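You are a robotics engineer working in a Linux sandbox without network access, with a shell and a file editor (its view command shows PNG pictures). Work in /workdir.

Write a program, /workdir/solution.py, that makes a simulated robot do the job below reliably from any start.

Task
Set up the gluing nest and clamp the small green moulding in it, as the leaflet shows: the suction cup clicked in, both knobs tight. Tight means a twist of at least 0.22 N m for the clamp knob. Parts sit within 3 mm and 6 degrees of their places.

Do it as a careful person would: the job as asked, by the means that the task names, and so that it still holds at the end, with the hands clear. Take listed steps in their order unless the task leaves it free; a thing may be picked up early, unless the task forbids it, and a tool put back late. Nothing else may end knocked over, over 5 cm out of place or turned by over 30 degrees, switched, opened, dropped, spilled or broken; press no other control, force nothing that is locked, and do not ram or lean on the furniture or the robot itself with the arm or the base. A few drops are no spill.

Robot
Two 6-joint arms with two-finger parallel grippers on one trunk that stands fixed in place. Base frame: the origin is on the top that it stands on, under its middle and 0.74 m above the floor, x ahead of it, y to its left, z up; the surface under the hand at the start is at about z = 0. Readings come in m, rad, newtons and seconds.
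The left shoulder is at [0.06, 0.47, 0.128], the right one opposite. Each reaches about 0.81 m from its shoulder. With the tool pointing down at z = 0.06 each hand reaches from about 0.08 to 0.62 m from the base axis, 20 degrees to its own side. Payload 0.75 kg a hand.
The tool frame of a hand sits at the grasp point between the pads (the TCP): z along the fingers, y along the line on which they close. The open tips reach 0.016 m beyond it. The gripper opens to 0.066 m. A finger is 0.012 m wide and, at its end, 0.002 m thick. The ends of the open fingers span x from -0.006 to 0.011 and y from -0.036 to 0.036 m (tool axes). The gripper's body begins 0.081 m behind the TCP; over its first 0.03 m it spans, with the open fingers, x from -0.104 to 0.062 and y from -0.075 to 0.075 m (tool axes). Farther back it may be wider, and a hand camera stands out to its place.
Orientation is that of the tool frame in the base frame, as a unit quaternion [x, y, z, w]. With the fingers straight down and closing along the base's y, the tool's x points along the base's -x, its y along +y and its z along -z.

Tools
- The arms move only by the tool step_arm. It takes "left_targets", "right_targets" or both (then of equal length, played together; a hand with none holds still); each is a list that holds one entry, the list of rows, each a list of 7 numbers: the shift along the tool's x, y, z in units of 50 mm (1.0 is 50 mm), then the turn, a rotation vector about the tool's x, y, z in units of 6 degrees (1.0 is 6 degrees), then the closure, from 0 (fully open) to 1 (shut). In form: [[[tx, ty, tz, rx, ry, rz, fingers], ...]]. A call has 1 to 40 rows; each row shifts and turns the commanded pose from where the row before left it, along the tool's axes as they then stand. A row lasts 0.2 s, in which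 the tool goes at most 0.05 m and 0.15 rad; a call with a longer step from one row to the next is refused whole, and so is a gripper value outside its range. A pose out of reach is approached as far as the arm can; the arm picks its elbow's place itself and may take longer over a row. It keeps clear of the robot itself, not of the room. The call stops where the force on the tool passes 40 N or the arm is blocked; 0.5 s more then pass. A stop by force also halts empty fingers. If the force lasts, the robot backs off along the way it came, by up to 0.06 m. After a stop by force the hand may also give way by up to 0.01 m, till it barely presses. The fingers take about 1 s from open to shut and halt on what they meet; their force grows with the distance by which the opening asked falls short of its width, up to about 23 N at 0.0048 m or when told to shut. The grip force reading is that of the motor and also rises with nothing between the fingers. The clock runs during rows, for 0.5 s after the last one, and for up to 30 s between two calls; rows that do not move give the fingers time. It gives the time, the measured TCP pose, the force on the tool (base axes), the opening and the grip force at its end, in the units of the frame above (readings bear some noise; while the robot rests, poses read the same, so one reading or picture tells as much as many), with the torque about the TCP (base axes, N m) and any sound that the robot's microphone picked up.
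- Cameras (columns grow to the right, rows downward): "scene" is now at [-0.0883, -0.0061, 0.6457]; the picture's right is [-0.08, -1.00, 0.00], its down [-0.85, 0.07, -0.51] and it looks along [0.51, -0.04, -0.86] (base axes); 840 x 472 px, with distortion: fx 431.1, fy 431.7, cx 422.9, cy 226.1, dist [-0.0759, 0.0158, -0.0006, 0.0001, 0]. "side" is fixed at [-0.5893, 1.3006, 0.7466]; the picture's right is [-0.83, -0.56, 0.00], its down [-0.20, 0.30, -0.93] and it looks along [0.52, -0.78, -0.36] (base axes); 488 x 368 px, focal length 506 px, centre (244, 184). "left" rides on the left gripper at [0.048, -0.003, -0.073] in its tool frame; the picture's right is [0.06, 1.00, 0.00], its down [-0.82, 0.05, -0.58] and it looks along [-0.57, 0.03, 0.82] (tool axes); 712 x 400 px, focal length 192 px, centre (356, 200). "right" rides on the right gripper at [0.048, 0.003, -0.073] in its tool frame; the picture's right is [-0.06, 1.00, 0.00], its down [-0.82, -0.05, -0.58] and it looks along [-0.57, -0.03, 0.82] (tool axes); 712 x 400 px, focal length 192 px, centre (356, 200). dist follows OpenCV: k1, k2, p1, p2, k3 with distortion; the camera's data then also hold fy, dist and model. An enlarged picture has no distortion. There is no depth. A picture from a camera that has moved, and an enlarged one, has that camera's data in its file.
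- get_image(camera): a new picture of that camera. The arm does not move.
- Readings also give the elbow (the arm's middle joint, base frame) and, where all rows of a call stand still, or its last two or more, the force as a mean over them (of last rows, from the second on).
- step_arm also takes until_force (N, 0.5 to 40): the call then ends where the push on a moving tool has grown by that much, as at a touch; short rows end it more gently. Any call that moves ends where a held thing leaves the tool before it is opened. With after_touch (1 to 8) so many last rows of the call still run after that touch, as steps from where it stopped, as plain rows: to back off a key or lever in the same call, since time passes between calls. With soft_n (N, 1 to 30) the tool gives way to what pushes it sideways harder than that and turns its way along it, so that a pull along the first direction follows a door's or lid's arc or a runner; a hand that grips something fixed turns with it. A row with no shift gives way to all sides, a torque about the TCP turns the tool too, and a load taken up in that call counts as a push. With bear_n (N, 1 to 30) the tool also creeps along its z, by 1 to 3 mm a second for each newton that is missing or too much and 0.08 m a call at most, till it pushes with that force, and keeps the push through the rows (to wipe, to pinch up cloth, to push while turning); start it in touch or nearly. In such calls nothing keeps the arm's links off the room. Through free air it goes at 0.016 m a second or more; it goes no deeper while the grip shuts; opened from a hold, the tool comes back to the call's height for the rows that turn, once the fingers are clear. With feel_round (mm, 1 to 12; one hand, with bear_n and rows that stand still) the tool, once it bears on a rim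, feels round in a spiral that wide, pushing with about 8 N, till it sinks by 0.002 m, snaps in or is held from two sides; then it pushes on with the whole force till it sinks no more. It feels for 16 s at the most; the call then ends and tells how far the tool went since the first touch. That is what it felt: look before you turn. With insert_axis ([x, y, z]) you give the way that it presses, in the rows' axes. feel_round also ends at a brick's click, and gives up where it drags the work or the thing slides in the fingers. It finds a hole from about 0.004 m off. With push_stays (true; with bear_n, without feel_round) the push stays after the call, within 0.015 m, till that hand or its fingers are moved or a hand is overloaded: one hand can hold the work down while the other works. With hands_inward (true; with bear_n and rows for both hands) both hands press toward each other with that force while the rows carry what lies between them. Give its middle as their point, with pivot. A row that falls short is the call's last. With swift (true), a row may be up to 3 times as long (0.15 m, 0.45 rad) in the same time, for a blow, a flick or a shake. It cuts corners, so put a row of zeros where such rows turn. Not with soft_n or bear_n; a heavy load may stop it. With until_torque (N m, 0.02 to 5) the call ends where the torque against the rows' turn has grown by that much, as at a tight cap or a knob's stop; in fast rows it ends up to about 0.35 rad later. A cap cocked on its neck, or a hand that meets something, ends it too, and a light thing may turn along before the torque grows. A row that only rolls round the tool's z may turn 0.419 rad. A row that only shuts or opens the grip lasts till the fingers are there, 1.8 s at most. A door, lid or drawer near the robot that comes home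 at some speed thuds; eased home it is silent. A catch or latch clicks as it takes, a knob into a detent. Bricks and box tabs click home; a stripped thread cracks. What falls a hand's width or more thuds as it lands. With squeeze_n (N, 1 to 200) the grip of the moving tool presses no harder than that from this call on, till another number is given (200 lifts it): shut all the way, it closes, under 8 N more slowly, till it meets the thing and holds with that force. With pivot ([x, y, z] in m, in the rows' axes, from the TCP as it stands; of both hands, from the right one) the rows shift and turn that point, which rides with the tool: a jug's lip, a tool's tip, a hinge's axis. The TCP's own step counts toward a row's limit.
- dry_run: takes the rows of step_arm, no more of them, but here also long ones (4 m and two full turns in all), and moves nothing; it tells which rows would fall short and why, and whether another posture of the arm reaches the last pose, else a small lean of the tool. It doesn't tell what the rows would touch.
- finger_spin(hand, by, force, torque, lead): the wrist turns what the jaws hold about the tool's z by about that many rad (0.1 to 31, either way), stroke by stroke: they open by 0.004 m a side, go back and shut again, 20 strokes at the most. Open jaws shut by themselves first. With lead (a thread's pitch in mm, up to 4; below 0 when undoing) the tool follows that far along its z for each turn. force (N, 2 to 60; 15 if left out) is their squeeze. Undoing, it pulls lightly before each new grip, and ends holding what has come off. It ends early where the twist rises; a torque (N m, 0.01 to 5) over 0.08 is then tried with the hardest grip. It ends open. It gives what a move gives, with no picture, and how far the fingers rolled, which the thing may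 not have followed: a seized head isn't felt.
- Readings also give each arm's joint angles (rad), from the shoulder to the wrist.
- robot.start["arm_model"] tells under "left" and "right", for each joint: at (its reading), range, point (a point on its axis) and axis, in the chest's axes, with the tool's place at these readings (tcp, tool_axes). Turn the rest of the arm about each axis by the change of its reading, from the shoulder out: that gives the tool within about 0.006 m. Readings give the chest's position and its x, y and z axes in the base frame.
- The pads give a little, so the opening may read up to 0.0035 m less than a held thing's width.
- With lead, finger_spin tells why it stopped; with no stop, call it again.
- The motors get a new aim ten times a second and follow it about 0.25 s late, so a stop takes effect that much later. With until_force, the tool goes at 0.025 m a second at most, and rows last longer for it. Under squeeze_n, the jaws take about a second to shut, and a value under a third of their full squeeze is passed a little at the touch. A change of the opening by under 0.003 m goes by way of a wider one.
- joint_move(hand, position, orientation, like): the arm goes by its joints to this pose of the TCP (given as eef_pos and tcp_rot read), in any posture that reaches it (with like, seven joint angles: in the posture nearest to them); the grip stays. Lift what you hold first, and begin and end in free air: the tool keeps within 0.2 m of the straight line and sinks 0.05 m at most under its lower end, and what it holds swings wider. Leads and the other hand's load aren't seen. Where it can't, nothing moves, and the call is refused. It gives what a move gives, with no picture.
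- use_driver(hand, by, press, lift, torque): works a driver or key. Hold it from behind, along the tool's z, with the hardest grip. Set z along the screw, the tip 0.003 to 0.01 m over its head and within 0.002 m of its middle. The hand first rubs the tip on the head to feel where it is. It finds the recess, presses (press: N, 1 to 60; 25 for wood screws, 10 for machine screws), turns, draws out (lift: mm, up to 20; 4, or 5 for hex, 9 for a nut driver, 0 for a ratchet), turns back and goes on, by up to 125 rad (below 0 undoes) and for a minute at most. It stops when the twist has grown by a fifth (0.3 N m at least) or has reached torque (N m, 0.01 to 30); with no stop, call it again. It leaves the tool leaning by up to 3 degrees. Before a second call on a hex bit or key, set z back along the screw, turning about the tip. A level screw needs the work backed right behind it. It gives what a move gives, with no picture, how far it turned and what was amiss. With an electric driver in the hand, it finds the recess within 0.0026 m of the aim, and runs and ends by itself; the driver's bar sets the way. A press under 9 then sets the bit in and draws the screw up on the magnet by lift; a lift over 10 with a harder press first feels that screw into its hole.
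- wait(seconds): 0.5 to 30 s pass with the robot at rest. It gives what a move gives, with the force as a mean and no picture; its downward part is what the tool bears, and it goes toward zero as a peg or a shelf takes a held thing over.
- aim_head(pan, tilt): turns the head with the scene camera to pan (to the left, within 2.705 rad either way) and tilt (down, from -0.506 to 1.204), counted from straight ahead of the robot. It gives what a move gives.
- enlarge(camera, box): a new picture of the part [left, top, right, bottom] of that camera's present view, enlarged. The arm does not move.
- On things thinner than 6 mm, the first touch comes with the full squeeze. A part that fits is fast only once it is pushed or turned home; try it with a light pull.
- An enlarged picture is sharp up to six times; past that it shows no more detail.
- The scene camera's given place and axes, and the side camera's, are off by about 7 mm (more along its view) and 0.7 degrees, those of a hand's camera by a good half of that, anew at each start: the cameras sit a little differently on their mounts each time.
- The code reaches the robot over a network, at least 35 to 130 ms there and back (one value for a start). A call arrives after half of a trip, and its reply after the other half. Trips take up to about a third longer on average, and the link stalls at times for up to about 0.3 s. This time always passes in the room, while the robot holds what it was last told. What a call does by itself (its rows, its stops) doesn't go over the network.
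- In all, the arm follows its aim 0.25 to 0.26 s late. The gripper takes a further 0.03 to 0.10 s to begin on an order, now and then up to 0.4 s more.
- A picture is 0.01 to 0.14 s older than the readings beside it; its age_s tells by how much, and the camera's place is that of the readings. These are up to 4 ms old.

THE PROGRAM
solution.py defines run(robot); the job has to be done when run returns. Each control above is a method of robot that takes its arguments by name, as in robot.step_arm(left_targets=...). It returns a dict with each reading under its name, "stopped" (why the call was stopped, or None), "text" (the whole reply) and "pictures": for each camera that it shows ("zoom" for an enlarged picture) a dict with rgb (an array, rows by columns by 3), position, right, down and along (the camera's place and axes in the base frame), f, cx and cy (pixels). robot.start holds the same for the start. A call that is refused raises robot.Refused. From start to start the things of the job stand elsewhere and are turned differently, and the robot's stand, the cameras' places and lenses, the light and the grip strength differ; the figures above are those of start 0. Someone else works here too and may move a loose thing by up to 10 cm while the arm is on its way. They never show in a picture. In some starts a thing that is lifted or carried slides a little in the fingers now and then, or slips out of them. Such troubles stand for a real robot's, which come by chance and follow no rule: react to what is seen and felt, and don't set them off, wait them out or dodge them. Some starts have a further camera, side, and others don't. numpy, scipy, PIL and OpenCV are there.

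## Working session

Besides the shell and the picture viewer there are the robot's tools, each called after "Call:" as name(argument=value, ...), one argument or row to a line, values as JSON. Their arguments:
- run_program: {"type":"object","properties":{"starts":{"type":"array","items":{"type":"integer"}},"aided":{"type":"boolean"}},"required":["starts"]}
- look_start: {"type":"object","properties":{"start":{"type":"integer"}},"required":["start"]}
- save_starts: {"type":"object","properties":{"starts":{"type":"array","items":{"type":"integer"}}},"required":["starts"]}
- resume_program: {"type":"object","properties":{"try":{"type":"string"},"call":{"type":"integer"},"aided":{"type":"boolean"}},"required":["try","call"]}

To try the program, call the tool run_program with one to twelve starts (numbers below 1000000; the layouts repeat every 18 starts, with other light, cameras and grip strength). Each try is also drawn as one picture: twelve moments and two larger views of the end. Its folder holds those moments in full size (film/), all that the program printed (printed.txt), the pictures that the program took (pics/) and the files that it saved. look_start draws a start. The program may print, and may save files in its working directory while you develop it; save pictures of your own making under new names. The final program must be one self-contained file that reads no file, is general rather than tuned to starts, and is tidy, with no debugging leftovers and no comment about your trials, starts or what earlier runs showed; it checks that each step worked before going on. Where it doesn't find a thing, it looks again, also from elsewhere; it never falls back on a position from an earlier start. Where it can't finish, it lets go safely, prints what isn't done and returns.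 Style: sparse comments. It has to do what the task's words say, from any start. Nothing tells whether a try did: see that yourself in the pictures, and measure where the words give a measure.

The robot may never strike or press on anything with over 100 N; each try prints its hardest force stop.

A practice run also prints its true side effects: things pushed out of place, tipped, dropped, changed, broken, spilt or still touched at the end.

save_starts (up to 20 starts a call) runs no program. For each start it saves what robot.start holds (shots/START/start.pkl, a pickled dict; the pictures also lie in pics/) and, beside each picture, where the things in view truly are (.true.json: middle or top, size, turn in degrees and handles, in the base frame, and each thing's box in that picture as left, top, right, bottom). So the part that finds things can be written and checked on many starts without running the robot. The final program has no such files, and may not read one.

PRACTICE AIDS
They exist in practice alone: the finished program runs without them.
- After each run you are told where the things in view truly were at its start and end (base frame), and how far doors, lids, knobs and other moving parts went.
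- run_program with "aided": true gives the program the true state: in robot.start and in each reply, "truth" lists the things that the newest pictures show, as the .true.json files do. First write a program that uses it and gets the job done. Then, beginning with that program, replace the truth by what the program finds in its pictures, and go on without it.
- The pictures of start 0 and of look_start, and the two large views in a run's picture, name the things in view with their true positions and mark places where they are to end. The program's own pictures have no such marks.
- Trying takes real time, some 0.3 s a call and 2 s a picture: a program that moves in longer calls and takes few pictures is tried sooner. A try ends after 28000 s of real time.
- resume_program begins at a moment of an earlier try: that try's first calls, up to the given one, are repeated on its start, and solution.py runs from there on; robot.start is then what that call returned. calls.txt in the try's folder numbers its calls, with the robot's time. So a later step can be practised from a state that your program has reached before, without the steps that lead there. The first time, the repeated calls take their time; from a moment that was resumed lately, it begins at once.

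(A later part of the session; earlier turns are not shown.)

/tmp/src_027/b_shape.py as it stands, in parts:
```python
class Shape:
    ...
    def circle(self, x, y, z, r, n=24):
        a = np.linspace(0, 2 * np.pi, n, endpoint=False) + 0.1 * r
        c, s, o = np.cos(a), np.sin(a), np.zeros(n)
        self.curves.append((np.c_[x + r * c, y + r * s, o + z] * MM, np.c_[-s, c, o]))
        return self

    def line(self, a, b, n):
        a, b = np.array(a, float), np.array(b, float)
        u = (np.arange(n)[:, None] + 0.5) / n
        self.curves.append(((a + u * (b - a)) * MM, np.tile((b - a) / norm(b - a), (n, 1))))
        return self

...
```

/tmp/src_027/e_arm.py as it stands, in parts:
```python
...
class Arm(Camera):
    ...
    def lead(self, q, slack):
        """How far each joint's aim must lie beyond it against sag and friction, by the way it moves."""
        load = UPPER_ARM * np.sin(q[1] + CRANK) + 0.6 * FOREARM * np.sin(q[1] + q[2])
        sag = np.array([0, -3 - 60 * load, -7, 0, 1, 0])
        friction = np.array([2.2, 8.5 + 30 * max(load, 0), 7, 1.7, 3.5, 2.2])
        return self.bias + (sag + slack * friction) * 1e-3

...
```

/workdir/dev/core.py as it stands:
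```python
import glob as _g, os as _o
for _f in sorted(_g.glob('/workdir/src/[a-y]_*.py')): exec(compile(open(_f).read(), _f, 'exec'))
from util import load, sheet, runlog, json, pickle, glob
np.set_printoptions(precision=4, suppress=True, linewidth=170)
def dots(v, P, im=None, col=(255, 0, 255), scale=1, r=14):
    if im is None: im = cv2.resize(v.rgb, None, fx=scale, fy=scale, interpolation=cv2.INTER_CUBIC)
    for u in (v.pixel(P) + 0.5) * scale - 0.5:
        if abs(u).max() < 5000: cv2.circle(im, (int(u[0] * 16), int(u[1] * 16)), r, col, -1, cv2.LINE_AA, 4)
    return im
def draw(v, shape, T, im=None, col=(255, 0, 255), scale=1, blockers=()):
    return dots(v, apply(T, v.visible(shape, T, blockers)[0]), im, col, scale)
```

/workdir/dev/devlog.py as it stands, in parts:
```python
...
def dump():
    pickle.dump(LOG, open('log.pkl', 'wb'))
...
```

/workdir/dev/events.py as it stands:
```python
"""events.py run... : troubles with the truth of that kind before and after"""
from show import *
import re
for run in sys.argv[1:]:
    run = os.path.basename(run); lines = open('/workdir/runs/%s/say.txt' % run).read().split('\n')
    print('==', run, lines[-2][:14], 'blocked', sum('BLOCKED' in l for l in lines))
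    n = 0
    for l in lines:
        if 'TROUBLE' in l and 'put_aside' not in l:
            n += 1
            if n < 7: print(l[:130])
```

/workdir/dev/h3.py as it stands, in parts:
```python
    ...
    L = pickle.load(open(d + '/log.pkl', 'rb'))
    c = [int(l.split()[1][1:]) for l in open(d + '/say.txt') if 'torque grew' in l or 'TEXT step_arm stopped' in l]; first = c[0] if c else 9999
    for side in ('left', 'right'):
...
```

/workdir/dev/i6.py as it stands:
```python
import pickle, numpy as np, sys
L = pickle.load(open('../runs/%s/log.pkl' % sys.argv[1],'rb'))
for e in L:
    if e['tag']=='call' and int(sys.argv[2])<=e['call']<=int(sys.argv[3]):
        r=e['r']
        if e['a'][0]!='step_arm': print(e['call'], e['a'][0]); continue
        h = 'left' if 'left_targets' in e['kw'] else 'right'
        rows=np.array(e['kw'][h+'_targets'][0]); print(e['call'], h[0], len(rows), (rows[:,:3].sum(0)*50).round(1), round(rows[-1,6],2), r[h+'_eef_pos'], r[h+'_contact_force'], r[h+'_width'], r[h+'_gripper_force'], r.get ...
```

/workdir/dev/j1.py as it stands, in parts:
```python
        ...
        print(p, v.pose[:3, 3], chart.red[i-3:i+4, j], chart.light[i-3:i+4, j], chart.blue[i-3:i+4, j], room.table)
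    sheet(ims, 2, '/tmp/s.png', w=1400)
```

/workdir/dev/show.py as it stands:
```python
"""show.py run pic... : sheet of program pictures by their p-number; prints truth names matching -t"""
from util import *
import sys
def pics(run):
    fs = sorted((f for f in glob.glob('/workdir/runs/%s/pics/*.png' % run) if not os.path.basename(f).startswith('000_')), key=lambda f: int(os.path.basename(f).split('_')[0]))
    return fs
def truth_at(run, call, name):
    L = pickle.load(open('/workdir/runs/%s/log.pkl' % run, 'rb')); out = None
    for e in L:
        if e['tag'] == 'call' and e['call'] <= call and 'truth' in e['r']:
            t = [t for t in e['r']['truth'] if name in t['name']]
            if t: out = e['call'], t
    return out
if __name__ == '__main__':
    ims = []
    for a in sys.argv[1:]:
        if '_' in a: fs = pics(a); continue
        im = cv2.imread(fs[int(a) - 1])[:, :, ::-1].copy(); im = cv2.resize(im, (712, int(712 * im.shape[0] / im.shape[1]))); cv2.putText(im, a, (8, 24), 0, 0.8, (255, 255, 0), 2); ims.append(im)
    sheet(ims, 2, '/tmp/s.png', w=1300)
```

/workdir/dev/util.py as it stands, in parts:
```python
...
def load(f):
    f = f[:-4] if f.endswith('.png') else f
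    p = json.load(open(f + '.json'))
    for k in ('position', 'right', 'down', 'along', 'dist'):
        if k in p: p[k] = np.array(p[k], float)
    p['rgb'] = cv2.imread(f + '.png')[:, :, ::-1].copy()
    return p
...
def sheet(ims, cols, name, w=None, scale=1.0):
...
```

```bash
cd /workdir/dev; python3 events.py ../runs/027*; for r in ../runs/027*; do echo $(basename $r) $(grep -E "heard|CUP fast| press " $r/say.txt | awk '{$1=""; $3=""; print}' | sed 's/TEXT step_arm//' | tr '\n' ';' | tr -s ' ' | cut -c1-260); done; grep -h TEXT ../runs/027*/say.txt | grep -v -E "snap|torque grew" | cut -c1-200
```

```text
== 027_start36  932.8 c526 p1 blocked 1
== 027_start37  946.5 c542 p1 blocked 0
 152.2 c87 p43 TROUBLE advance the rest block is not in the hand
== 027_start38  912.5 c504 p1 blocked 1
== 027_start39  901.6 c484 p1 blocked 0
== 027_start41  892.1 c505 p1 blocked 0
== 027_start43  902.7 c520 p1 blocked 0
== 027_start44 1076.6 c577 p1 blocked 0
== 027_start45 1055.0 c581 p1 blocked 0
 405.5 c231 p77 TROUBLE advance the moulding is not in the hand
== 027_start46  906.7 c526 p1 blocked 1
 300.2 c192 p68 TROUBLE advance the left arm was stopped (stopped in row 5 (left hand): the held thing left the tool; the commande
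 300.2 c192 p68 TROUBLE examine the moulding is not in the hand
 352.7 c220 p77 TROUBLE advance the spacer is not where it was
== 027_start47  907.5 c499 p1 blocked 0
== 027_start48 1122.4 c598 p1 blocked 3
== 027_start52  947.2 c519 p1 blocked 0
027_start36 c72 press -0.40 None; c73 press 0.80 None; c74 press 5.40 None; c75 heard: snap; c75 press 8.40 snap; c76 press 10.60 snap; c77 press 10.80 snap; c78 press 13.10 snap; c82 CUP fast True snap;
027_start37 c69 heard: snap; c71 press 10.60 snap; c72 press 11.00 snap; c73 press 15.30 snap; c77 CUP fast True snap;
027_start38 c61 heard: snap; c63 press 13.70 snap; c67 CUP fast True snap;
027_start39 c70 heard: snap; c70 press 6.80 snap; c71 press 9.50 snap; c72 press 11.40 snap; c73 press 13.60 snap; c77 CUP fast True snap;
027_start41 c65 heard: snap; c65 press 10.70 snap; c66 press 14.60 snap; c70 CUP fast True snap;
027_start43 c63 heard: snap; c63 press 14.80 snap; c67 CUP fast True snap;
027_start44 c145 heard: snap; c145 press 11.40 snap; c146 press 17.20 snap; c150 CUP fast True snap;
027_start45 c69 heard: snap; c71 press 15.10 snap; c75 CUP fast True snap;
027_start46 c62 heard: snap; c62 press 14.00 snap; c66 CUP fast True snap;
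027_start47 c84 heard: snap; c86 press 11.80 snap; c87 press 13.30 snap; c91 CUP fast True snap;
027_start48 c82 heard: snap; c84 press 10.50 snap; c85 press 11.20 snap; c86 press 13.60 snap; c90 CUP fast True snap;
027_start52 c85 heard: snap; c85 press 6.30 snap; c86 press 11.40 snap; c87 press 14.60 snap; c91 CUP fast True snap;
 300.2 c192 p68    TEXT step_arm stopped in row 5 (left hand): the held thing left the tool; the commanded pose is now the measured one
```

View /workdir/runs/027_start48/film.png

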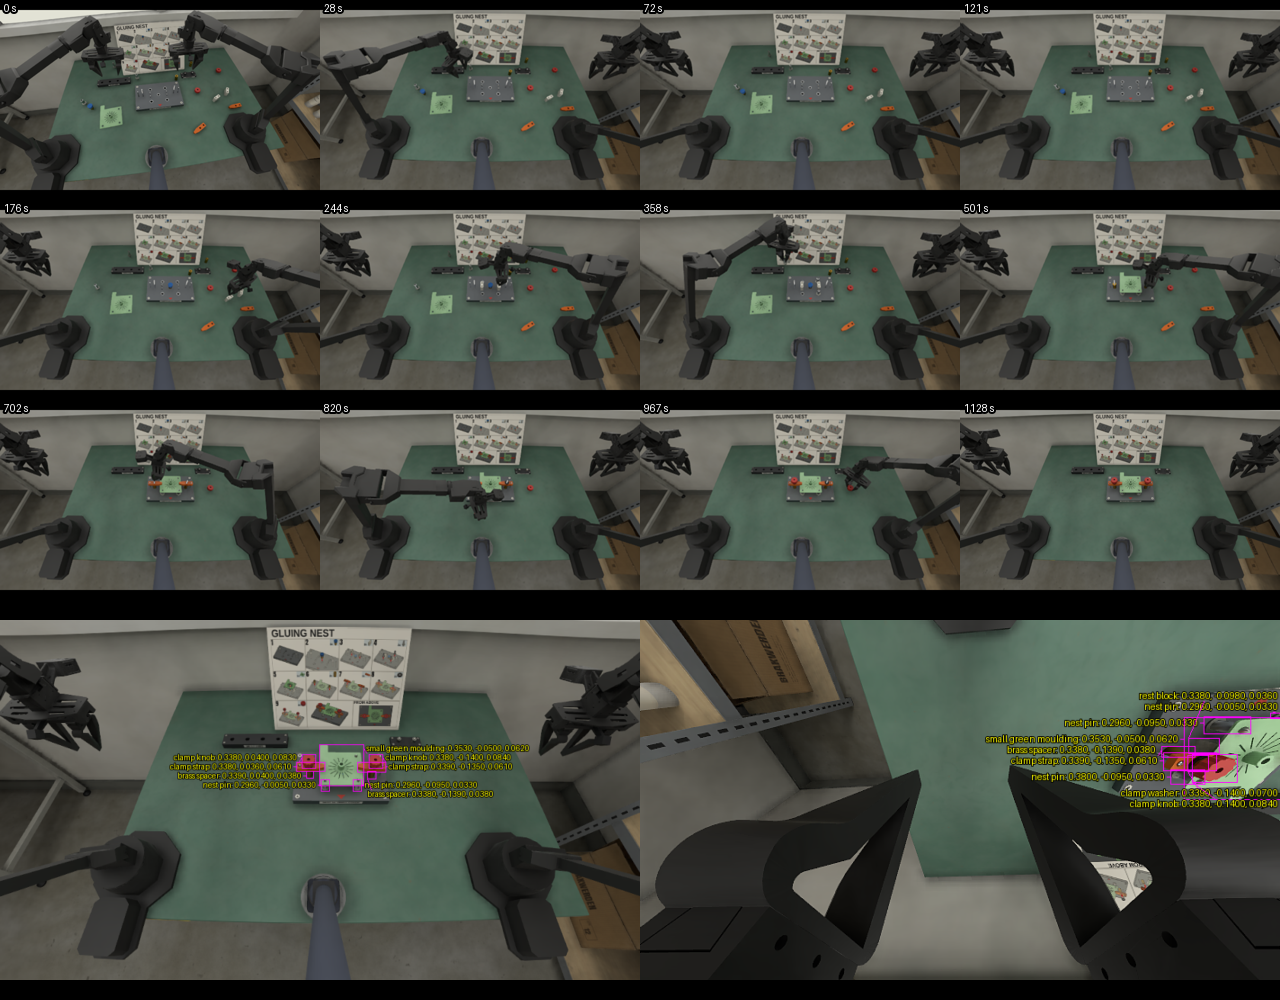

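```bash
cd /workdir/dev; grep -E "seed|HUNT|PLAN|holder" ../runs/027_start44/say.txt | head -70 | cut -c1-120; echo; grep -B7 BLOCKED ../runs/027_start48/say.txt | cut -c1-130; grep -E "PLAN" ../runs/027_start48/say.txt | cut -c1-130; ls ../pics | head -50 | tr '\n' ' '
```

```text
   5.5 c8 p5 room washer holder 0.57 88 [ 391.52 -265.36   -0.07] [ 391.98 -266.71    0.  ]
   5.5 c11 p8 seed moulding [212. 226.] 0.81 0.85 321 [1.   0.69]
   5.5 c12 p9 seed knob [ 554. -382.] 0.97 0.77 134 [1.   0.66]
   5.5 c13 p10 seed knob [ 354. -448.] 0.97 0.75 130 [1.   0.91]
   5.5 c14 p11 seed strap [ 238. -526.] 0.65 0.97 168 [1.  0.1]
   5.5 c15 p12 seed strap [ 386. -166.] 0.39 0.92 153 [1.   0.63]
   5.5 c16 p13 seed suction cup [418.   6.] 0.71 0.96 77 [1. 0.]
   5.5 c17 p14 seed spacer [404. -52.] 0.75 0.83 96 [ 1.   -0.38]
   5.5 c18 p15 seed spacer [ 410. -434.] 0.75 0.76 87 [ 1.   -0.74]
   5.5 c19 p16 seed rest block [ 386. -364.] 0.71 0.87 137 [1.   0.32]
   5.5 c20 p17 seed rest block [ 488. -290.] 0.65 0.83 131 [1.   0.19]
   5.5 c21 p18 seed nest pin [402.  82.] 0.70 0.95 147 [1.   0.07]
   5.5 c22 p19 seed nest pin [390. 408.] 0.70 0.70 92 [-0.17 14.9 ]
   5.5 c23 p20 seed nest pin [466. 220.] 0.67 0.79 124 [1.   0.01]
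   5.5 c24 p21 seed nest pin [ 396. -236.] 0.32 0.31 48 [ 1. -0.]
   5.5 c25 p22 seed nest pin [ 396. -304.] 0.31 0.40 53 [-0.17 26.88]
   5.5 c26 p23 holder 1 0.79 103 [ -0.69 -24.72  23.76] 1.00
   5.5 c26 p23 holder 1 0.81 108 [-0.8  25.27 23.8 ] 1.00
  79.9 c46 p33 HUNT ['nest pin'] [0.38 0.38 0.03]
  89.2 c50 p35 seed nest pin [386. 406.] 0.60 0.71 94 [-0.17 14.9 ]
  89.2 c50 p35 HUNT ['nest pin'] [0.54 0.23 0.02]
  94.5 c53 p37 seed nest pin [420. 154.] 0.35 0.86 98 [1.   0.66]
  94.5 c54 p38 seed nest pin [418. 196.] 0.23 0.85 100 [1.   0.58]
  94.5 c55 p39 seed nest pin [414. 298.] 0.13 0.80 59 [  0.98 -17.42]
  94.5 c56 p40 seed nest pin [370. 116.] 0.11 0.26 32 [-0.16 35.37]
  94.5 c57 p41 seed nest pin [314.  62.] 0.11 0.23 36 [-0.16 34.93]
  94.5 c58 p42 seed nest pin [386. 192.] 0.10 0.29 50 [-0.18 35.12]
  94.5 c58 p42 HUNT ['nest pin'] [ 0.54 -0.29  0.02]
 112.2 c62 p44 seed nest pin [ 344. -166.] 0.30 0.26 34 [-0.16 14.32]
 112.2 c63 p45 seed nest pin [ 390. -310.] 0.24 0.59 61 [-0.17 15.05]
 112.2 c64 p46 seed nest pin [ 406. -240.] 0.16 0.51 63 [-0.18 15.28]
 112.2 c65 p47 seed nest pin [ 332. -130.] 0.16 0.41 29 [-0.49 24.45]
 112.2 c66 p48 seed nest pin [ 314. -150.] 0.12 0.28 33 [-0.15 34.4 ]
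 112.2 c67 p49 seed nest pin [ 410. -292.] 0.09 0.38 45 [ 1.   -0.48]
 112.2 c67 p49 HUNT ['nest pin'] [0.4  0.23 0.02]
 131.7 c71 p51 seed nest pin [384. 406.] 0.63 0.62 61 [-0.16 14.74]
 131.7 c71 p51 HUNT ['nest pin'] [ 0.4  -0.05  0.02]
 141.3 c75 p53 seed nest pin [190.  12.] 0.13 0.21 31 [ 1.   18.43]
 141.3 c76 p54 seed nest pin [284.  14.] 0.12 0.32 28 [-0.16 34.72]
 141.3 c77 p55 seed nest pin [286. -88.] 0.11 0.52 75 [ 0.94 15.66]
 141.3 c77 p55 HUNT ['nest pin'] [ 0.29 -0.09  0.03]
 150.9 c80 p57 seed nest pin [390. 140.] 0.30 0.95 135 [ 1.   -0.03]
 150.9 c81 p58 seed nest pin [ 386. -232.] 0.23 0.36 52 [-0.16 27.06]
 150.9 c82 p59 seed nest pin [ 386. -310.] 0.22 0.42 38 [-0.17 15.1 ]
 150.9 c83 p60 seed nest pin [206. -86.] 0.13 0.54 77 [ 0.96 16.4 ]
 150.9 c83 p60 HUNT ['nest pin'] [ 0.21 -0.09  0.03]
 160.5 c86 p62 seed nest pin [394. 444.] 0.77 0.70 65 [-0.16 14.32]
 160.5 c87 p63 seed nest pin [390. 142.] 0.34 0.83 52 [ 1.   -1.04]
 160.5 c87 p63 HUNT ['nest pin'] [ 0.4  -0.33  0.02]
 165.3 c90 p65 seed nest pin [ 388. -306.] 0.22 0.55 66 [-0.15 12.59]
 165.3 c91 p66 seed nest pin [288. -62.] 0.16 0.28 41 [-0.17 34.84]
 165.3 c92 p67 seed nest pin [ 238. -108.] 0.15 0.55 22 [-0.16 34.87]
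 165.3 c93 p68 seed nest pin [ 328. -152.] 0.13 0.36 37 [-0.16 34.62]
 165.3 c94 p69 seed nest pin [290.  38.] 0.11 0.68 27 [-0.16 34.82]
 165.3 c95 p70 seed nest pin [230. -80.] 0.08 0.56 22 [-0.16 34.7 ]
 165.3 c95 p70 HUNT ['nest pin'] [0.19 0.23 0.02]
 182.5 c99 p72 seed nest pin [380. 308.] 0.30 0.34 31 [-0.16 14.56]
 182.5 c100 p73 seed nest pin [382. 164.] 0.30 0.48 31 [-0.17 15.01]
 182.5 c101 p74 seed nest pin [380. 270.] 0.28 0.38 33 [-0.14 13.41]
 182.5 c102 p75 seed nest pin [382. 130.] 0.25 0.43 24 [-0.16 15.05]
 182.5 c103 p76 seed nest pin [380. 226.] 0.24 0.38 20 [-0.17 14.88]
 182.5 c104 p77 seed nest pin [380. 194.] 0.18 0.38 16 [-0.16 14.94]
 182.5 c104 p77 HUNT ['nest pin'] [ 0.19 -0.05  0.02]
 194.4 c107 p79 seed nest pin [382. 146.] 0.32 0.44 30 [-0.17 15.11]
 194.4 c108 p80 seed nest pin [380. 188.] 0.29 0.47 17 [-0.16 15.26]
 194.4 c109 p81 seed nest pin [382. 236.] 0.24 0.34 23 [-0.17 14.85]
 194.4 c110 p82 seed nest pin [ 390. -230.] 0.21 0.29 44 [-0.17 15.35]
 194.4 c111 p83 seed nest pin [ 330. -226.] 0.18 0.29 21 [-0.16 14.68]
 194.4 c112 p84 seed nest pin [ 392. -318.] 0.17 0.43 39 [-0.16 14.25]
 194.4 c112 p84 HUNT ['nest pin'] [ 0.19 -0.33  0.02]

 683.0 c378 p117   in hand 0.96 106 [ 0.11 -0.02 -0.11 -0.06  0.11  0.01] w 22.40
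 688.4 c381 p117   lower [0.36 2.97 7.49] ang [ 0.32 -0.03  0.16] F 11.70
 691.4 c382 p117   JIGGLE 7.57
 691.4 c382 p117   lower [-0.08  2.52  7.57] ang [ 0.41 -0.1   0.26] F 2.70
 694.4 c383 p117   JIGGLE 7.41
 694.4 c383 p117   lower [0.65 3.3  7.41] ang [0.37 0.   0.4 ] F 8.10
 697.4 c384 p117   JIGGLE 7.52
 697.4 c384 p117   BLOCKED
--
 977.0 c524 p142   in hand 0.81 121 [ 0.06 -0.03  0.01  0.11 -0.01 -0.  ] w 33.80
 984.8 c530 p142   lower [0.81 2.96 5.7 ] ang [ 0.61 -0.51  0.21] F 13.80
 987.8 c531 p142   JIGGLE 5.78
 987.8 c531 p142   lower [1.04 2.84 5.78] ang [ 1.32 -0.84  0.24] F 5.40
 990.8 c532 p142   JIGGLE 5.73
 990.8 c532 p142   lower [1.55 3.02 5.73] ang [ 1.2  -0.76  0.27] F 9.40
 993.8 c533 p142   JIGGLE 5.86
 993.8 c533 p142   BLOCKED
--
 999.7 c538 p145   in hand 0.87 130 [ 0.    0.03  0.03 -0.16  0.07  0.  ] w 33.80
1007.9 c544 p145   lower [1.04 3.12 5.49] ang [ 0.38 -0.06  0.1 ] F 17.20
1011.0 c545 p145   JIGGLE 5.64
1011.0 c545 p145   lower [1.22 3.04 5.64] ang [ 1.13 -0.7   0.19] F 7.40
1014.0 c546 p145   JIGGLE 5.68
1014.0 c546 p145   lower [1.27 3.07 5.68] ang [ 1.21 -0.49  0.18] F 13.00
1017.0 c547 p145   JIGGLE 5.73
1017.0 c547 p145   BLOCKED
 125.0 c64 p38 PLAN suction cup left 0.21 from [290.29 330.34  21.81] direct tilt 10.01 open 42.00
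 166.8 c91 p44 PLAN rest block right 0.32 from [ 258.91 -387.97   16.26] direct tilt 0.17 open 56.00
 208.8 c116 p50 PLAN rest block right 0.35 from [ 296.34 -470.03   16.27] direct tilt 0.13 open 56.00
 243.6 c139 p56 PLAN nest pin right 3.31 from [477.32  66.7   28.57] direct tilt 40.47 open 30.30
 281.4 c162 p62 PLAN nest pin left 0.88 from [328.2  380.21  28.77] direct tilt 20.43 open 30.30
 324.9 c187 p68 PLAN nest pin left 0.81 from [604.02 222.3   28.59] direct tilt 10.33 open 30.30
 379.0 c212 p74 PLAN moulding left 0.32 from [226.79 222.27  10.86] direct tilt 10.00 open 34.00
 418.6 c239 p80 PLAN spacer right 0.55 from [ 445.34 -184.57   16.76] direct tilt 10.45 open 36.00
 468.0 c267 p86 PLAN spacer right 0.45 from [ 556.14 -311.83   16.77] direct tilt 9.47 open 36.00
 563.9 c314 p101 PLAN strap right 1.25 from [ 100.22 -240.93    6.72] direct tilt 10.21 open 38.00
 615.1 c343 p107 PLAN strap right 7.36 from [ 197.69 -488.98    6.77] direct tilt 39.98 open 40.00
 653.8 c366 p113 PLAN washer right 2.20 from [ 468.12 -298.28   26.  ] direct tilt 9.71 open 40.00
 724.5 c404 p122 PLAN washer right 1.90 from [ 468.05 -248.24   26.15] direct tilt 0.47 open 40.00
 769.7 c427 p128 PLAN knob right 0.02 from [ 474.29 -488.85   12.19] [160.  20.   0.] tilt 0.72 open 51.00
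 808.0 c445 p131 PLAN knob left 0.00 from [160.    20.    11.75] direct tilt 0.00 open 51.00
 949.3 c509 p138 PLAN knob right 0.04 from [ 329.44 -292.42   12.17] direct tilt 0.45 open 51.00
a.png b.png colours.png fit2.png fit_knob.png fit_washer.png inhand.png leaf.png m0.png m12.png m6.png mosaic.png ortho.png parts.png pins.png sides.png sill.png wides.png 
```

```bash
cd /workdir/dev; cat h2.py; python3 h2.py 027_start48 522 552 | cut -c1-170; python3 i6.py 027_start48 522 552 knob | cut -c1-200; python3 - <<'E'
import pickle
for e in pickle.load(open('../runs/027_start48/log.pkl','rb')):
    if e['tag']=='sink' and 522<=e['call']<=556: print(e['call'], round(e['off']*1e3,1), round(e['height']*1e3,1), end='; ')
E
```

```text
from core import *
import sys
L = pickle.load(open('../runs/%s/log.pkl' % sys.argv[1], 'rb'))
for e in L:
    if e['tag'] == 'run' and int(sys.argv[2]) <= e['call'] <= int(sys.argv[3]):
        print(e['call'], e['free'], e['n'], 'at', (e['at'][:3] * 1e3).round(0), 'err', ((e['at'] - e['q'])[:5] * 1e3).round(1), 'lead', ((e['cmd'] - e['q'])[:5] * 1e3).round(1), e['slack'][:5].astype(int), 'bias', (e['play'][:3] * 1e3).round(1))
522 True 16 at [ 898.  265. 1552.] err [ 5.2 -5.5  8.1 -2.5 -3. ] lead [  9.7 -21.3  28.1  -1.9 -15.3] [ 1  1  1  1 -1] bias [  2.3 -12.   20. ]
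525 True 2 at [ 897.  273. 1571.] err [ 4.6 -1.1  5.9  0.1 -3.4] lead [ 12.2 -20.3  25.9  -1.8 -17.4] [ 1  1  1  1 -1] bias [  5.4 -15.3  20. ]
526 True 1 at [ 897.  275. 1576.] err [ 1.9  0.9  4.9  0.1 -1.7] lead [ 12.2 -19.   24.9  -1.7 -17.8] [ 1  1  1  1 -1] bias [  8.1 -16.   20. ]
527 True 1 at [ 897.  276. 1579.] err [ 0.7  0.3  6.4  0.4 -3. ] lead [ 12.2 -19.   26.4  -1.3 -20.1] [ 1  1  1  1 -1] bias [  9.3 -15.5  20. ]
528 True 1 at [ 897.  276. 1577.] err [-0.3 -0.5  3.6 -0.4  3.9] lead [ 11.7 -19.5  23.6  -1.8 -16.2] [ 1  1  1  1 -1] bias [  9.7 -15.3  20. ]
529 True 1 at [ 897.  276. 1575.] err [-1.5 -0.2  2.4  0.2 -1.5] lead [ 10.2 -19.7  22.4  -1.5 -13.4] [1 1 1 1 1] bias [  9.6 -15.3  20. ]
530 False 6 at [ 897.  285. 1597.] err [-3.2  6.8  9.7  0.3 -2.6] lead [  4.2 -12.4  29.7  -1.2 -22.5] [-1  1  1  1 -1] bias [  9.6 -15.3  20. ]
534 True 6 at [ 897.  265. 1552.] err [ 3.4  3.4 -0.3  1.8  8.3] lead [ 10.3 -51.3   5.7  -2.5  -4.5] [ 0 -1 -1 -1  1] bias [  9.6 -15.3  20. ]
536 True 12 at [ 893.  265. 1551.] err [ 1.1 -1.1  6.4  3.1 -1.7] lead [  8.5 -18.1  12.2   3.3  -9.6] [-1  1 -1  1  1] bias [  9.6 -13.2  19.8]
539 True 4 at [ 892.  271. 1572.] err [ 0.8  2.2  5.8  3.5 -0. ] lead [  9.3 -15.5  25.8   5.6 -15.9] [-1  1  1  1 -1] bias [ 10.2 -13.9  20. ]
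540 True 2 at [ 891.  273. 1576.] err [-1.2  0.8  4.7  1.6  2.2] lead [  8.1 -15.5  24.7   5.7 -13.6] [-1  1  1  1 -1] bias [ 10.2 -12.5  20. ]
541 True 1 at [ 893.  275. 1580.] err [-0.2  1.2  4.7 -0.1  3.3] lead [  7.9 -14.6  24.7   5.7 -11.2] [-1  1  1  1 -1] bias [ 10.2 -12.   20. ]
542 True 1 at [ 892.  274. 1578.] err [-0.4 -4.8  1.7 -5.9 -2. ] lead [  7.6 -19.4  21.7  -0.2  -7.6] [-1  1  1  1  1] bias [ 10.2 -11.3  20. ]
543 True 1 at [ 893.  278. 1579.] err [ 0.5 -1.   3.  -6.3 -4.3] lead [  8.1 -20.5  23.   -4.6 -18.1] [-1  1  1 -1 -1] bias [ 10.  -11.3  20. ]
544 False 5 at [ 892.  284. 1599.] err [ -2.1  -0.   19.2  -1.4 -13.3] lead [  6.  -15.2  39.2  -3.5 -29.7] [-1  1  1 -1 -1] bias [ 10.  -11.3  20. ]
548 True 6 at [ 893.  264. 1553.] err [-0.8  0.5  3.1  3.4  2.7] lead [ 11.4 -50.2   9.1   1.4  -6.6] [ 1 -1 -1 -1  1] bias [ 10.  -11.3  20. ]
550 True 22 at [ 899.  268. 1546.] err [-1.9 -5.8  9.3  0.3 -5.2] lead [  9.9 -20.6  15.3   0.3 -12.9] [ 1  1 -1 -1  1] bias [  9.5 -11.   20. ]
522 r 28 [  7.4 149.4 -49. ] 1.0 [0.3374, -0.1329, 0.1295] [1.0, -0.5, 1.7] 0.0338 32.9   [([0.338, 0.04, 0.083], 0), ([0.341, -0.14, 0.113], 0)]
523 enlarge
524 enlarge
525 r 3 [-0.   1.2  7.3] 1.0 [0.3372, -0.1333, 0.1219] [1.5, 1.3, 2.0] 0.0338 33.3   [([0.338, 0.04, 0.083], 0), ([0.341, -0.14, 0.105], 0)]
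526 r 2 [-0.2  1.3  1.9] 1.0 [0.3363, -0.1326, 0.1202] [0.2, 0.5, 1.4] 0.0338 32.7   [([0.338, 0.04, 0.083], 0), ([0.34, -0.139, 0.104], 0)]
527 r 2 [-0.1  0.5  1.7] 1.0 [0.3362, -0.1322, 0.1189] [-0.4, 0.3, 1.4] 0.0338 33.0   [([0.338, 0.04, 0.083], 0), ([0.34, -0.139, 0.103], 0)]
528 r 2 [-0.7  0.2 -0.7] 1.0 [0.3361, -0.1313, 0.1185] [-0.6, 0.1, 0.4] 0.0338 33.0   [([0.338, 0.04, 0.083], 0), ([0.34, -0.138, 0.102], 0)]
529 r 2 [ 1.6 -0.2 -0.3] 1.0 [0.3348, -0.1321, 0.1183] [-0.8, -0.7, 0.4] 0.0338 33.0   [([0.338, 0.04, 0.083], 0), ([0.338, -0.139, 0.102], 0)]
530 r 7 [-1.1 -1.6 10.2] 1.0 [0.3357, -0.1302, 0.1134] [-1.5, 0.2, 13.8] 0.0338 32.9   [([0.338, 0.04, 0.083], 0), ([0.339, -0.137, 0.097], 1)]
531 r 12 [0. 0. 0.] 1.0 [0.3356, -0.1306, 0.1136] [-1.5, -0.1, 5.4] 0.0338 32.8   [([0.338, 0.04, 0.083], 0), ([0.339, -0.137, 0.097], 1)]
532 r 12 [0. 0. 0.] 1.0 [0.3362, -0.1304, 0.1135] [-2.6, -0.9, 9.4] 0.0338 32.8   [([0.338, 0.04, 0.083], 0), ([0.34, -0.137, 0.097], 1)]
533 r 12 [0. 0. 0.] 1.0 [0.3367, -0.1301, 0.1136] [-1.6, -1.1, 5.1] 0.0338 33.0   [([0.338, 0.04, 0.083], 0), ([0.341, -0.136, 0.097], 1)]
534 r 8 [ -5.3  -1.2 -41.3] 1.0 [0.3373, -0.1329, 0.1309] [-0.1, 0.9, -1.8] 0.0338 33.5   [([0.338, 0.04, 0.083], 0), ([0.341, -0.139, 0.114], 0)]
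535 enlarge
536 r 14 [ 2.3  2.2 16.3] 1.0 [0.337, -0.1328, 0.1309] [-0.9, -2.5, -1.3] 0.0338 33.3   [([0.338, 0.04, 0.083], 0), ([0.34, -0.139, 0.115], 0)]
537 enlarge
538 enlarge
539 r 5 [ 0.  3. 12.] 1.0 [0.3373, -0.1326, 0.1238] [0.6, -0.1, 1.1] 0.0338 32.9   [([0.338, 0.04, 0.083], 0), ([0.34, -0.139, 0.108], 1)]
540 r 3 [-0.6  0.4  2.7] 1.0 [0.3363, -0.1317, 0.1207] [-0.1, 0.8, 2.6] 0.0338 33.0   [([0.338, 0.04, 0.083], 0), ([0.339, -0.138, 0.104], 0)]
541 r 2 [0.1 0.4 2.2] 1.0 [0.3364, -0.1314, 0.1189] [1.0, 0.5, 2.2] 0.0338 33.2   [([0.338, 0.04, 0.083], 0), ([0.339, -0.138, 0.102], 1)]
542 r 2 [ 0.8  1.6 -0.7] 1.0 [0.3344, -0.1323, 0.1165] [-1.0, -1.1, -0.6] 0.0338 32.9   [([0.338, 0.04, 0.083], 0), ([0.337, -0.139, 0.1], 0)]
543 r 2 [ 0.2 -2.   0.3] 1.0 [0.3347, -0.1324, 0.1161] [-1.1, -0.3, 0.2] 0.0338 33.0   [([0.338, 0.04, 0.083], 0), ([0.337, -0.139, 0.1], 0)]
544 r 6 [0.4 0.  9.9] 1.0 [0.3363, -0.1301, 0.1132] [-1.6, -0.8, 17.2] 0.0338 33.0   [([0.338, 0.04, 0.083], 0), ([0.339, -0.137, 0.097], 0)]
545 r 12 [0. 0. 0.] 1.0 [0.3363, -0.1304, 0.1135] [-1.9, -2.2, 7.4] 0.0338 32.7   [([0.338, 0.04, 0.083], 0), ([0.339, -0.137, 0.097], 1)]
546 r 12 [0. 0. 0.] 1.0 [0.3365, -0.1304, 0.1134] [-0.7, 0.5, 13.0] 0.0338 33.2   [([0.338, 0.04, 0.083], 0), ([0.339, -0.137, 0.097], 1)]
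547 r 12 [0. 0. 0.] 1.0 [0.3368, -0.1305, 0.1135] [-1.9, 0.7, 10.8] 0.0338 33.3   [([0.338, 0.04, 0.083], 0), ([0.34, -0.137, 0.097], 1)]
548 r 8 [ -2.8  -4.4 -41.2] 1.0 [0.3364, -0.1324, 0.1307] [0.0, 0.6, -1.7] 0.0338 33.8   [([0.338, 0.04, 0.083], 0), ([0.339, -0.139, 0.114], 0)]
549 enlarge
550 r 24 [ 0.9  0.8 15.5] 1.0 [0.3354, -0.1309, 0.1297] [-2.2, -2.6, -0.5] 0.0338 32.7   [([0.338, 0.04, 0.083], 0), ([0.339, -0.138, 0.113], 0)]
551 enlarge
552 enlarge
524 2.3 12.5; 525 2.1 5.0; 526 1.4 3.3; 527 1.4 2.0; 528 2.1 1.6; 529 0.9 1.5; 538 1.8 13.9; 539 2.2 6.8; 540 2.0 3.8; 541 2.3 1.9; 542 1.4 -0.3; 543 1.2 -0.7; 552 1.7 12.9; 553 1.6 5.4; 554 0.9 2.5; 555 0.4 0.3; 
```

```bash
cd /workdir/dev; cat > k1.py <<'E'
from core import *
import glob
a = Arm.__new__(Arm); a.bias = np.zeros(6)
SEQ = []
for f in sorted(glob.glob('../runs/02[37]*/log.pkl')):
    L = pickle.load(open(f, 'rb'))
    for name in ('left', 'right'):
        seq, prev = [], None
        for e in L:
            if e['tag'] == 'call' and name + '_joint angles' in e['r']:
                s = 1 if name == 'left' else -1
                before, prev = prev, np.array(e['r'][name + '_joint angles'])[[0, 1, 3, 4, 5, 6]] * [-s, 1, 1, -s, 1, -s]
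                if e['a'][0] == 'step_arm': w = e['r'][name + '_width']; held = w > 0.004 and e['r'][name + '_gripper_force'] > 5
            if e['tag'] == 'run' and e['a'][0] == name:
                seq.append(dict(at=e['at'], q=e['q'], cmd=e['cmd'], slack=e['slack'], old=e['old'], free=e['free'], n=e['n'], before=before, held=held, bias=e['play']))
        SEQ.append((f[8:19], name, seq))
pickle.dump(SEQ, open('seq.pkl', 'wb'))
for j in range(5):
    print('joint', j)
    rows = []
    for f, name, seq in SEQ:
        X = [(e['slack'][j], (e['cmd'] - e['q'] - a.lead(e['at'], e['slack']))[j] * 1e3) for e in seq if e['free'] and (e['q'] - e['before'])[j] * e['slack'][j] > 0.003]
        X = np.array(X); u, d = X[X[:, 0] > 0, 1], X[X[:, 0] < 0, 1]
        rows.append((np.median(u), np.median(d), u.std(), d.std()))
    rows = np.array(rows)
    print('  sag offset', np.percentile((rows[:, 0] + rows[:, 1]) / 2, [0, 10, 50, 90, 100]).round(1), 'friction offset', np.percentile((rows[:, 0] - rows[:, 1]) / 2, [0, 10, 50, 90, 100]).round(1), 'scatter', np.median(rows[:, 2:], 0).round(1))
E
python3 k1.py
```

```text
joint 0
  sag offset [-4.  -1.9  0.2  2.   5. ] friction offset [-1.6 -0.9 -0.1  0.8  2.3] scatter [3.6 3.2]
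joint 1
  sag offset [-5.7 -2.7 -0.4  1.8  5.1] friction offset [-1.5 -1.1  0.3  2.1  2.9] scatter [4.3 4.4]
joint 2
  sag offset [-6.5 -4.1  0.5  4.2 11.5] friction offset [-1.9 -1.   0.9  2.2  3.8] scatter [5.3 7.4]
joint 3
  sag offset [-6.8 -1.8 -0.1  1.9  4.5] friction offset [-1.7 -1.3 -0.4  0.7  3.1] scatter [3.6 3.5]
joint 4
  sag offset [-6.5 -4.7 -1.3  2.1  5.3] friction offset [-1.8 -0.9  0.2  1.4  2.9] scatter [5.2 4.9]
```

```bash
cd /workdir/dev; cat > k2.py <<'E'
from core import *
a = Arm.__new__(Arm); a.bias = np.zeros(6)
SEQ = pickle.load(open('seq.pkl', 'rb')); ims = []
for f, name, seq in SEQ:
    if name == 'right' and f in ('027_start48', '027_start37', '027_start44'):
        for j in (0, 1, 2):
            im = np.full((300, 520, 3), 255, np.uint8); cv2.line(im, (0, 150), (520, 150), (0, 0, 0))
            X = np.array([(e['q'][j], e['slack'][j], (e['cmd'] - e['q'] - a.lead(e['at'], e['slack']))[j] * 1e3) for e in seq if e['free'] and (e['q'] - e['before'])[j] * e['slack'][j] > 0.001])
            lo, hi = X[:, 0].min(), X[:, 0].max()
            for q, s, r in X: cv2.circle(im, (int(10 + 500 * (q - lo) / (hi - lo)), int(150 - 5 * r)), 2, (255, 0, 0) if s > 0 else (0, 0, 255), -1)
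            cv2.putText(im, '%s j%d %.2f..%.2f' % (f[4:], j, lo, hi), (5, 15), 0, 0.5, (0, 0, 0)); cv2.rectangle(im, (0, 0), (519, 299), (0, 0, 0)); ims.append(im)
sheet(ims, 3, '/tmp/s.png')
E
python3 k2.py
```

```text
(no output)
```

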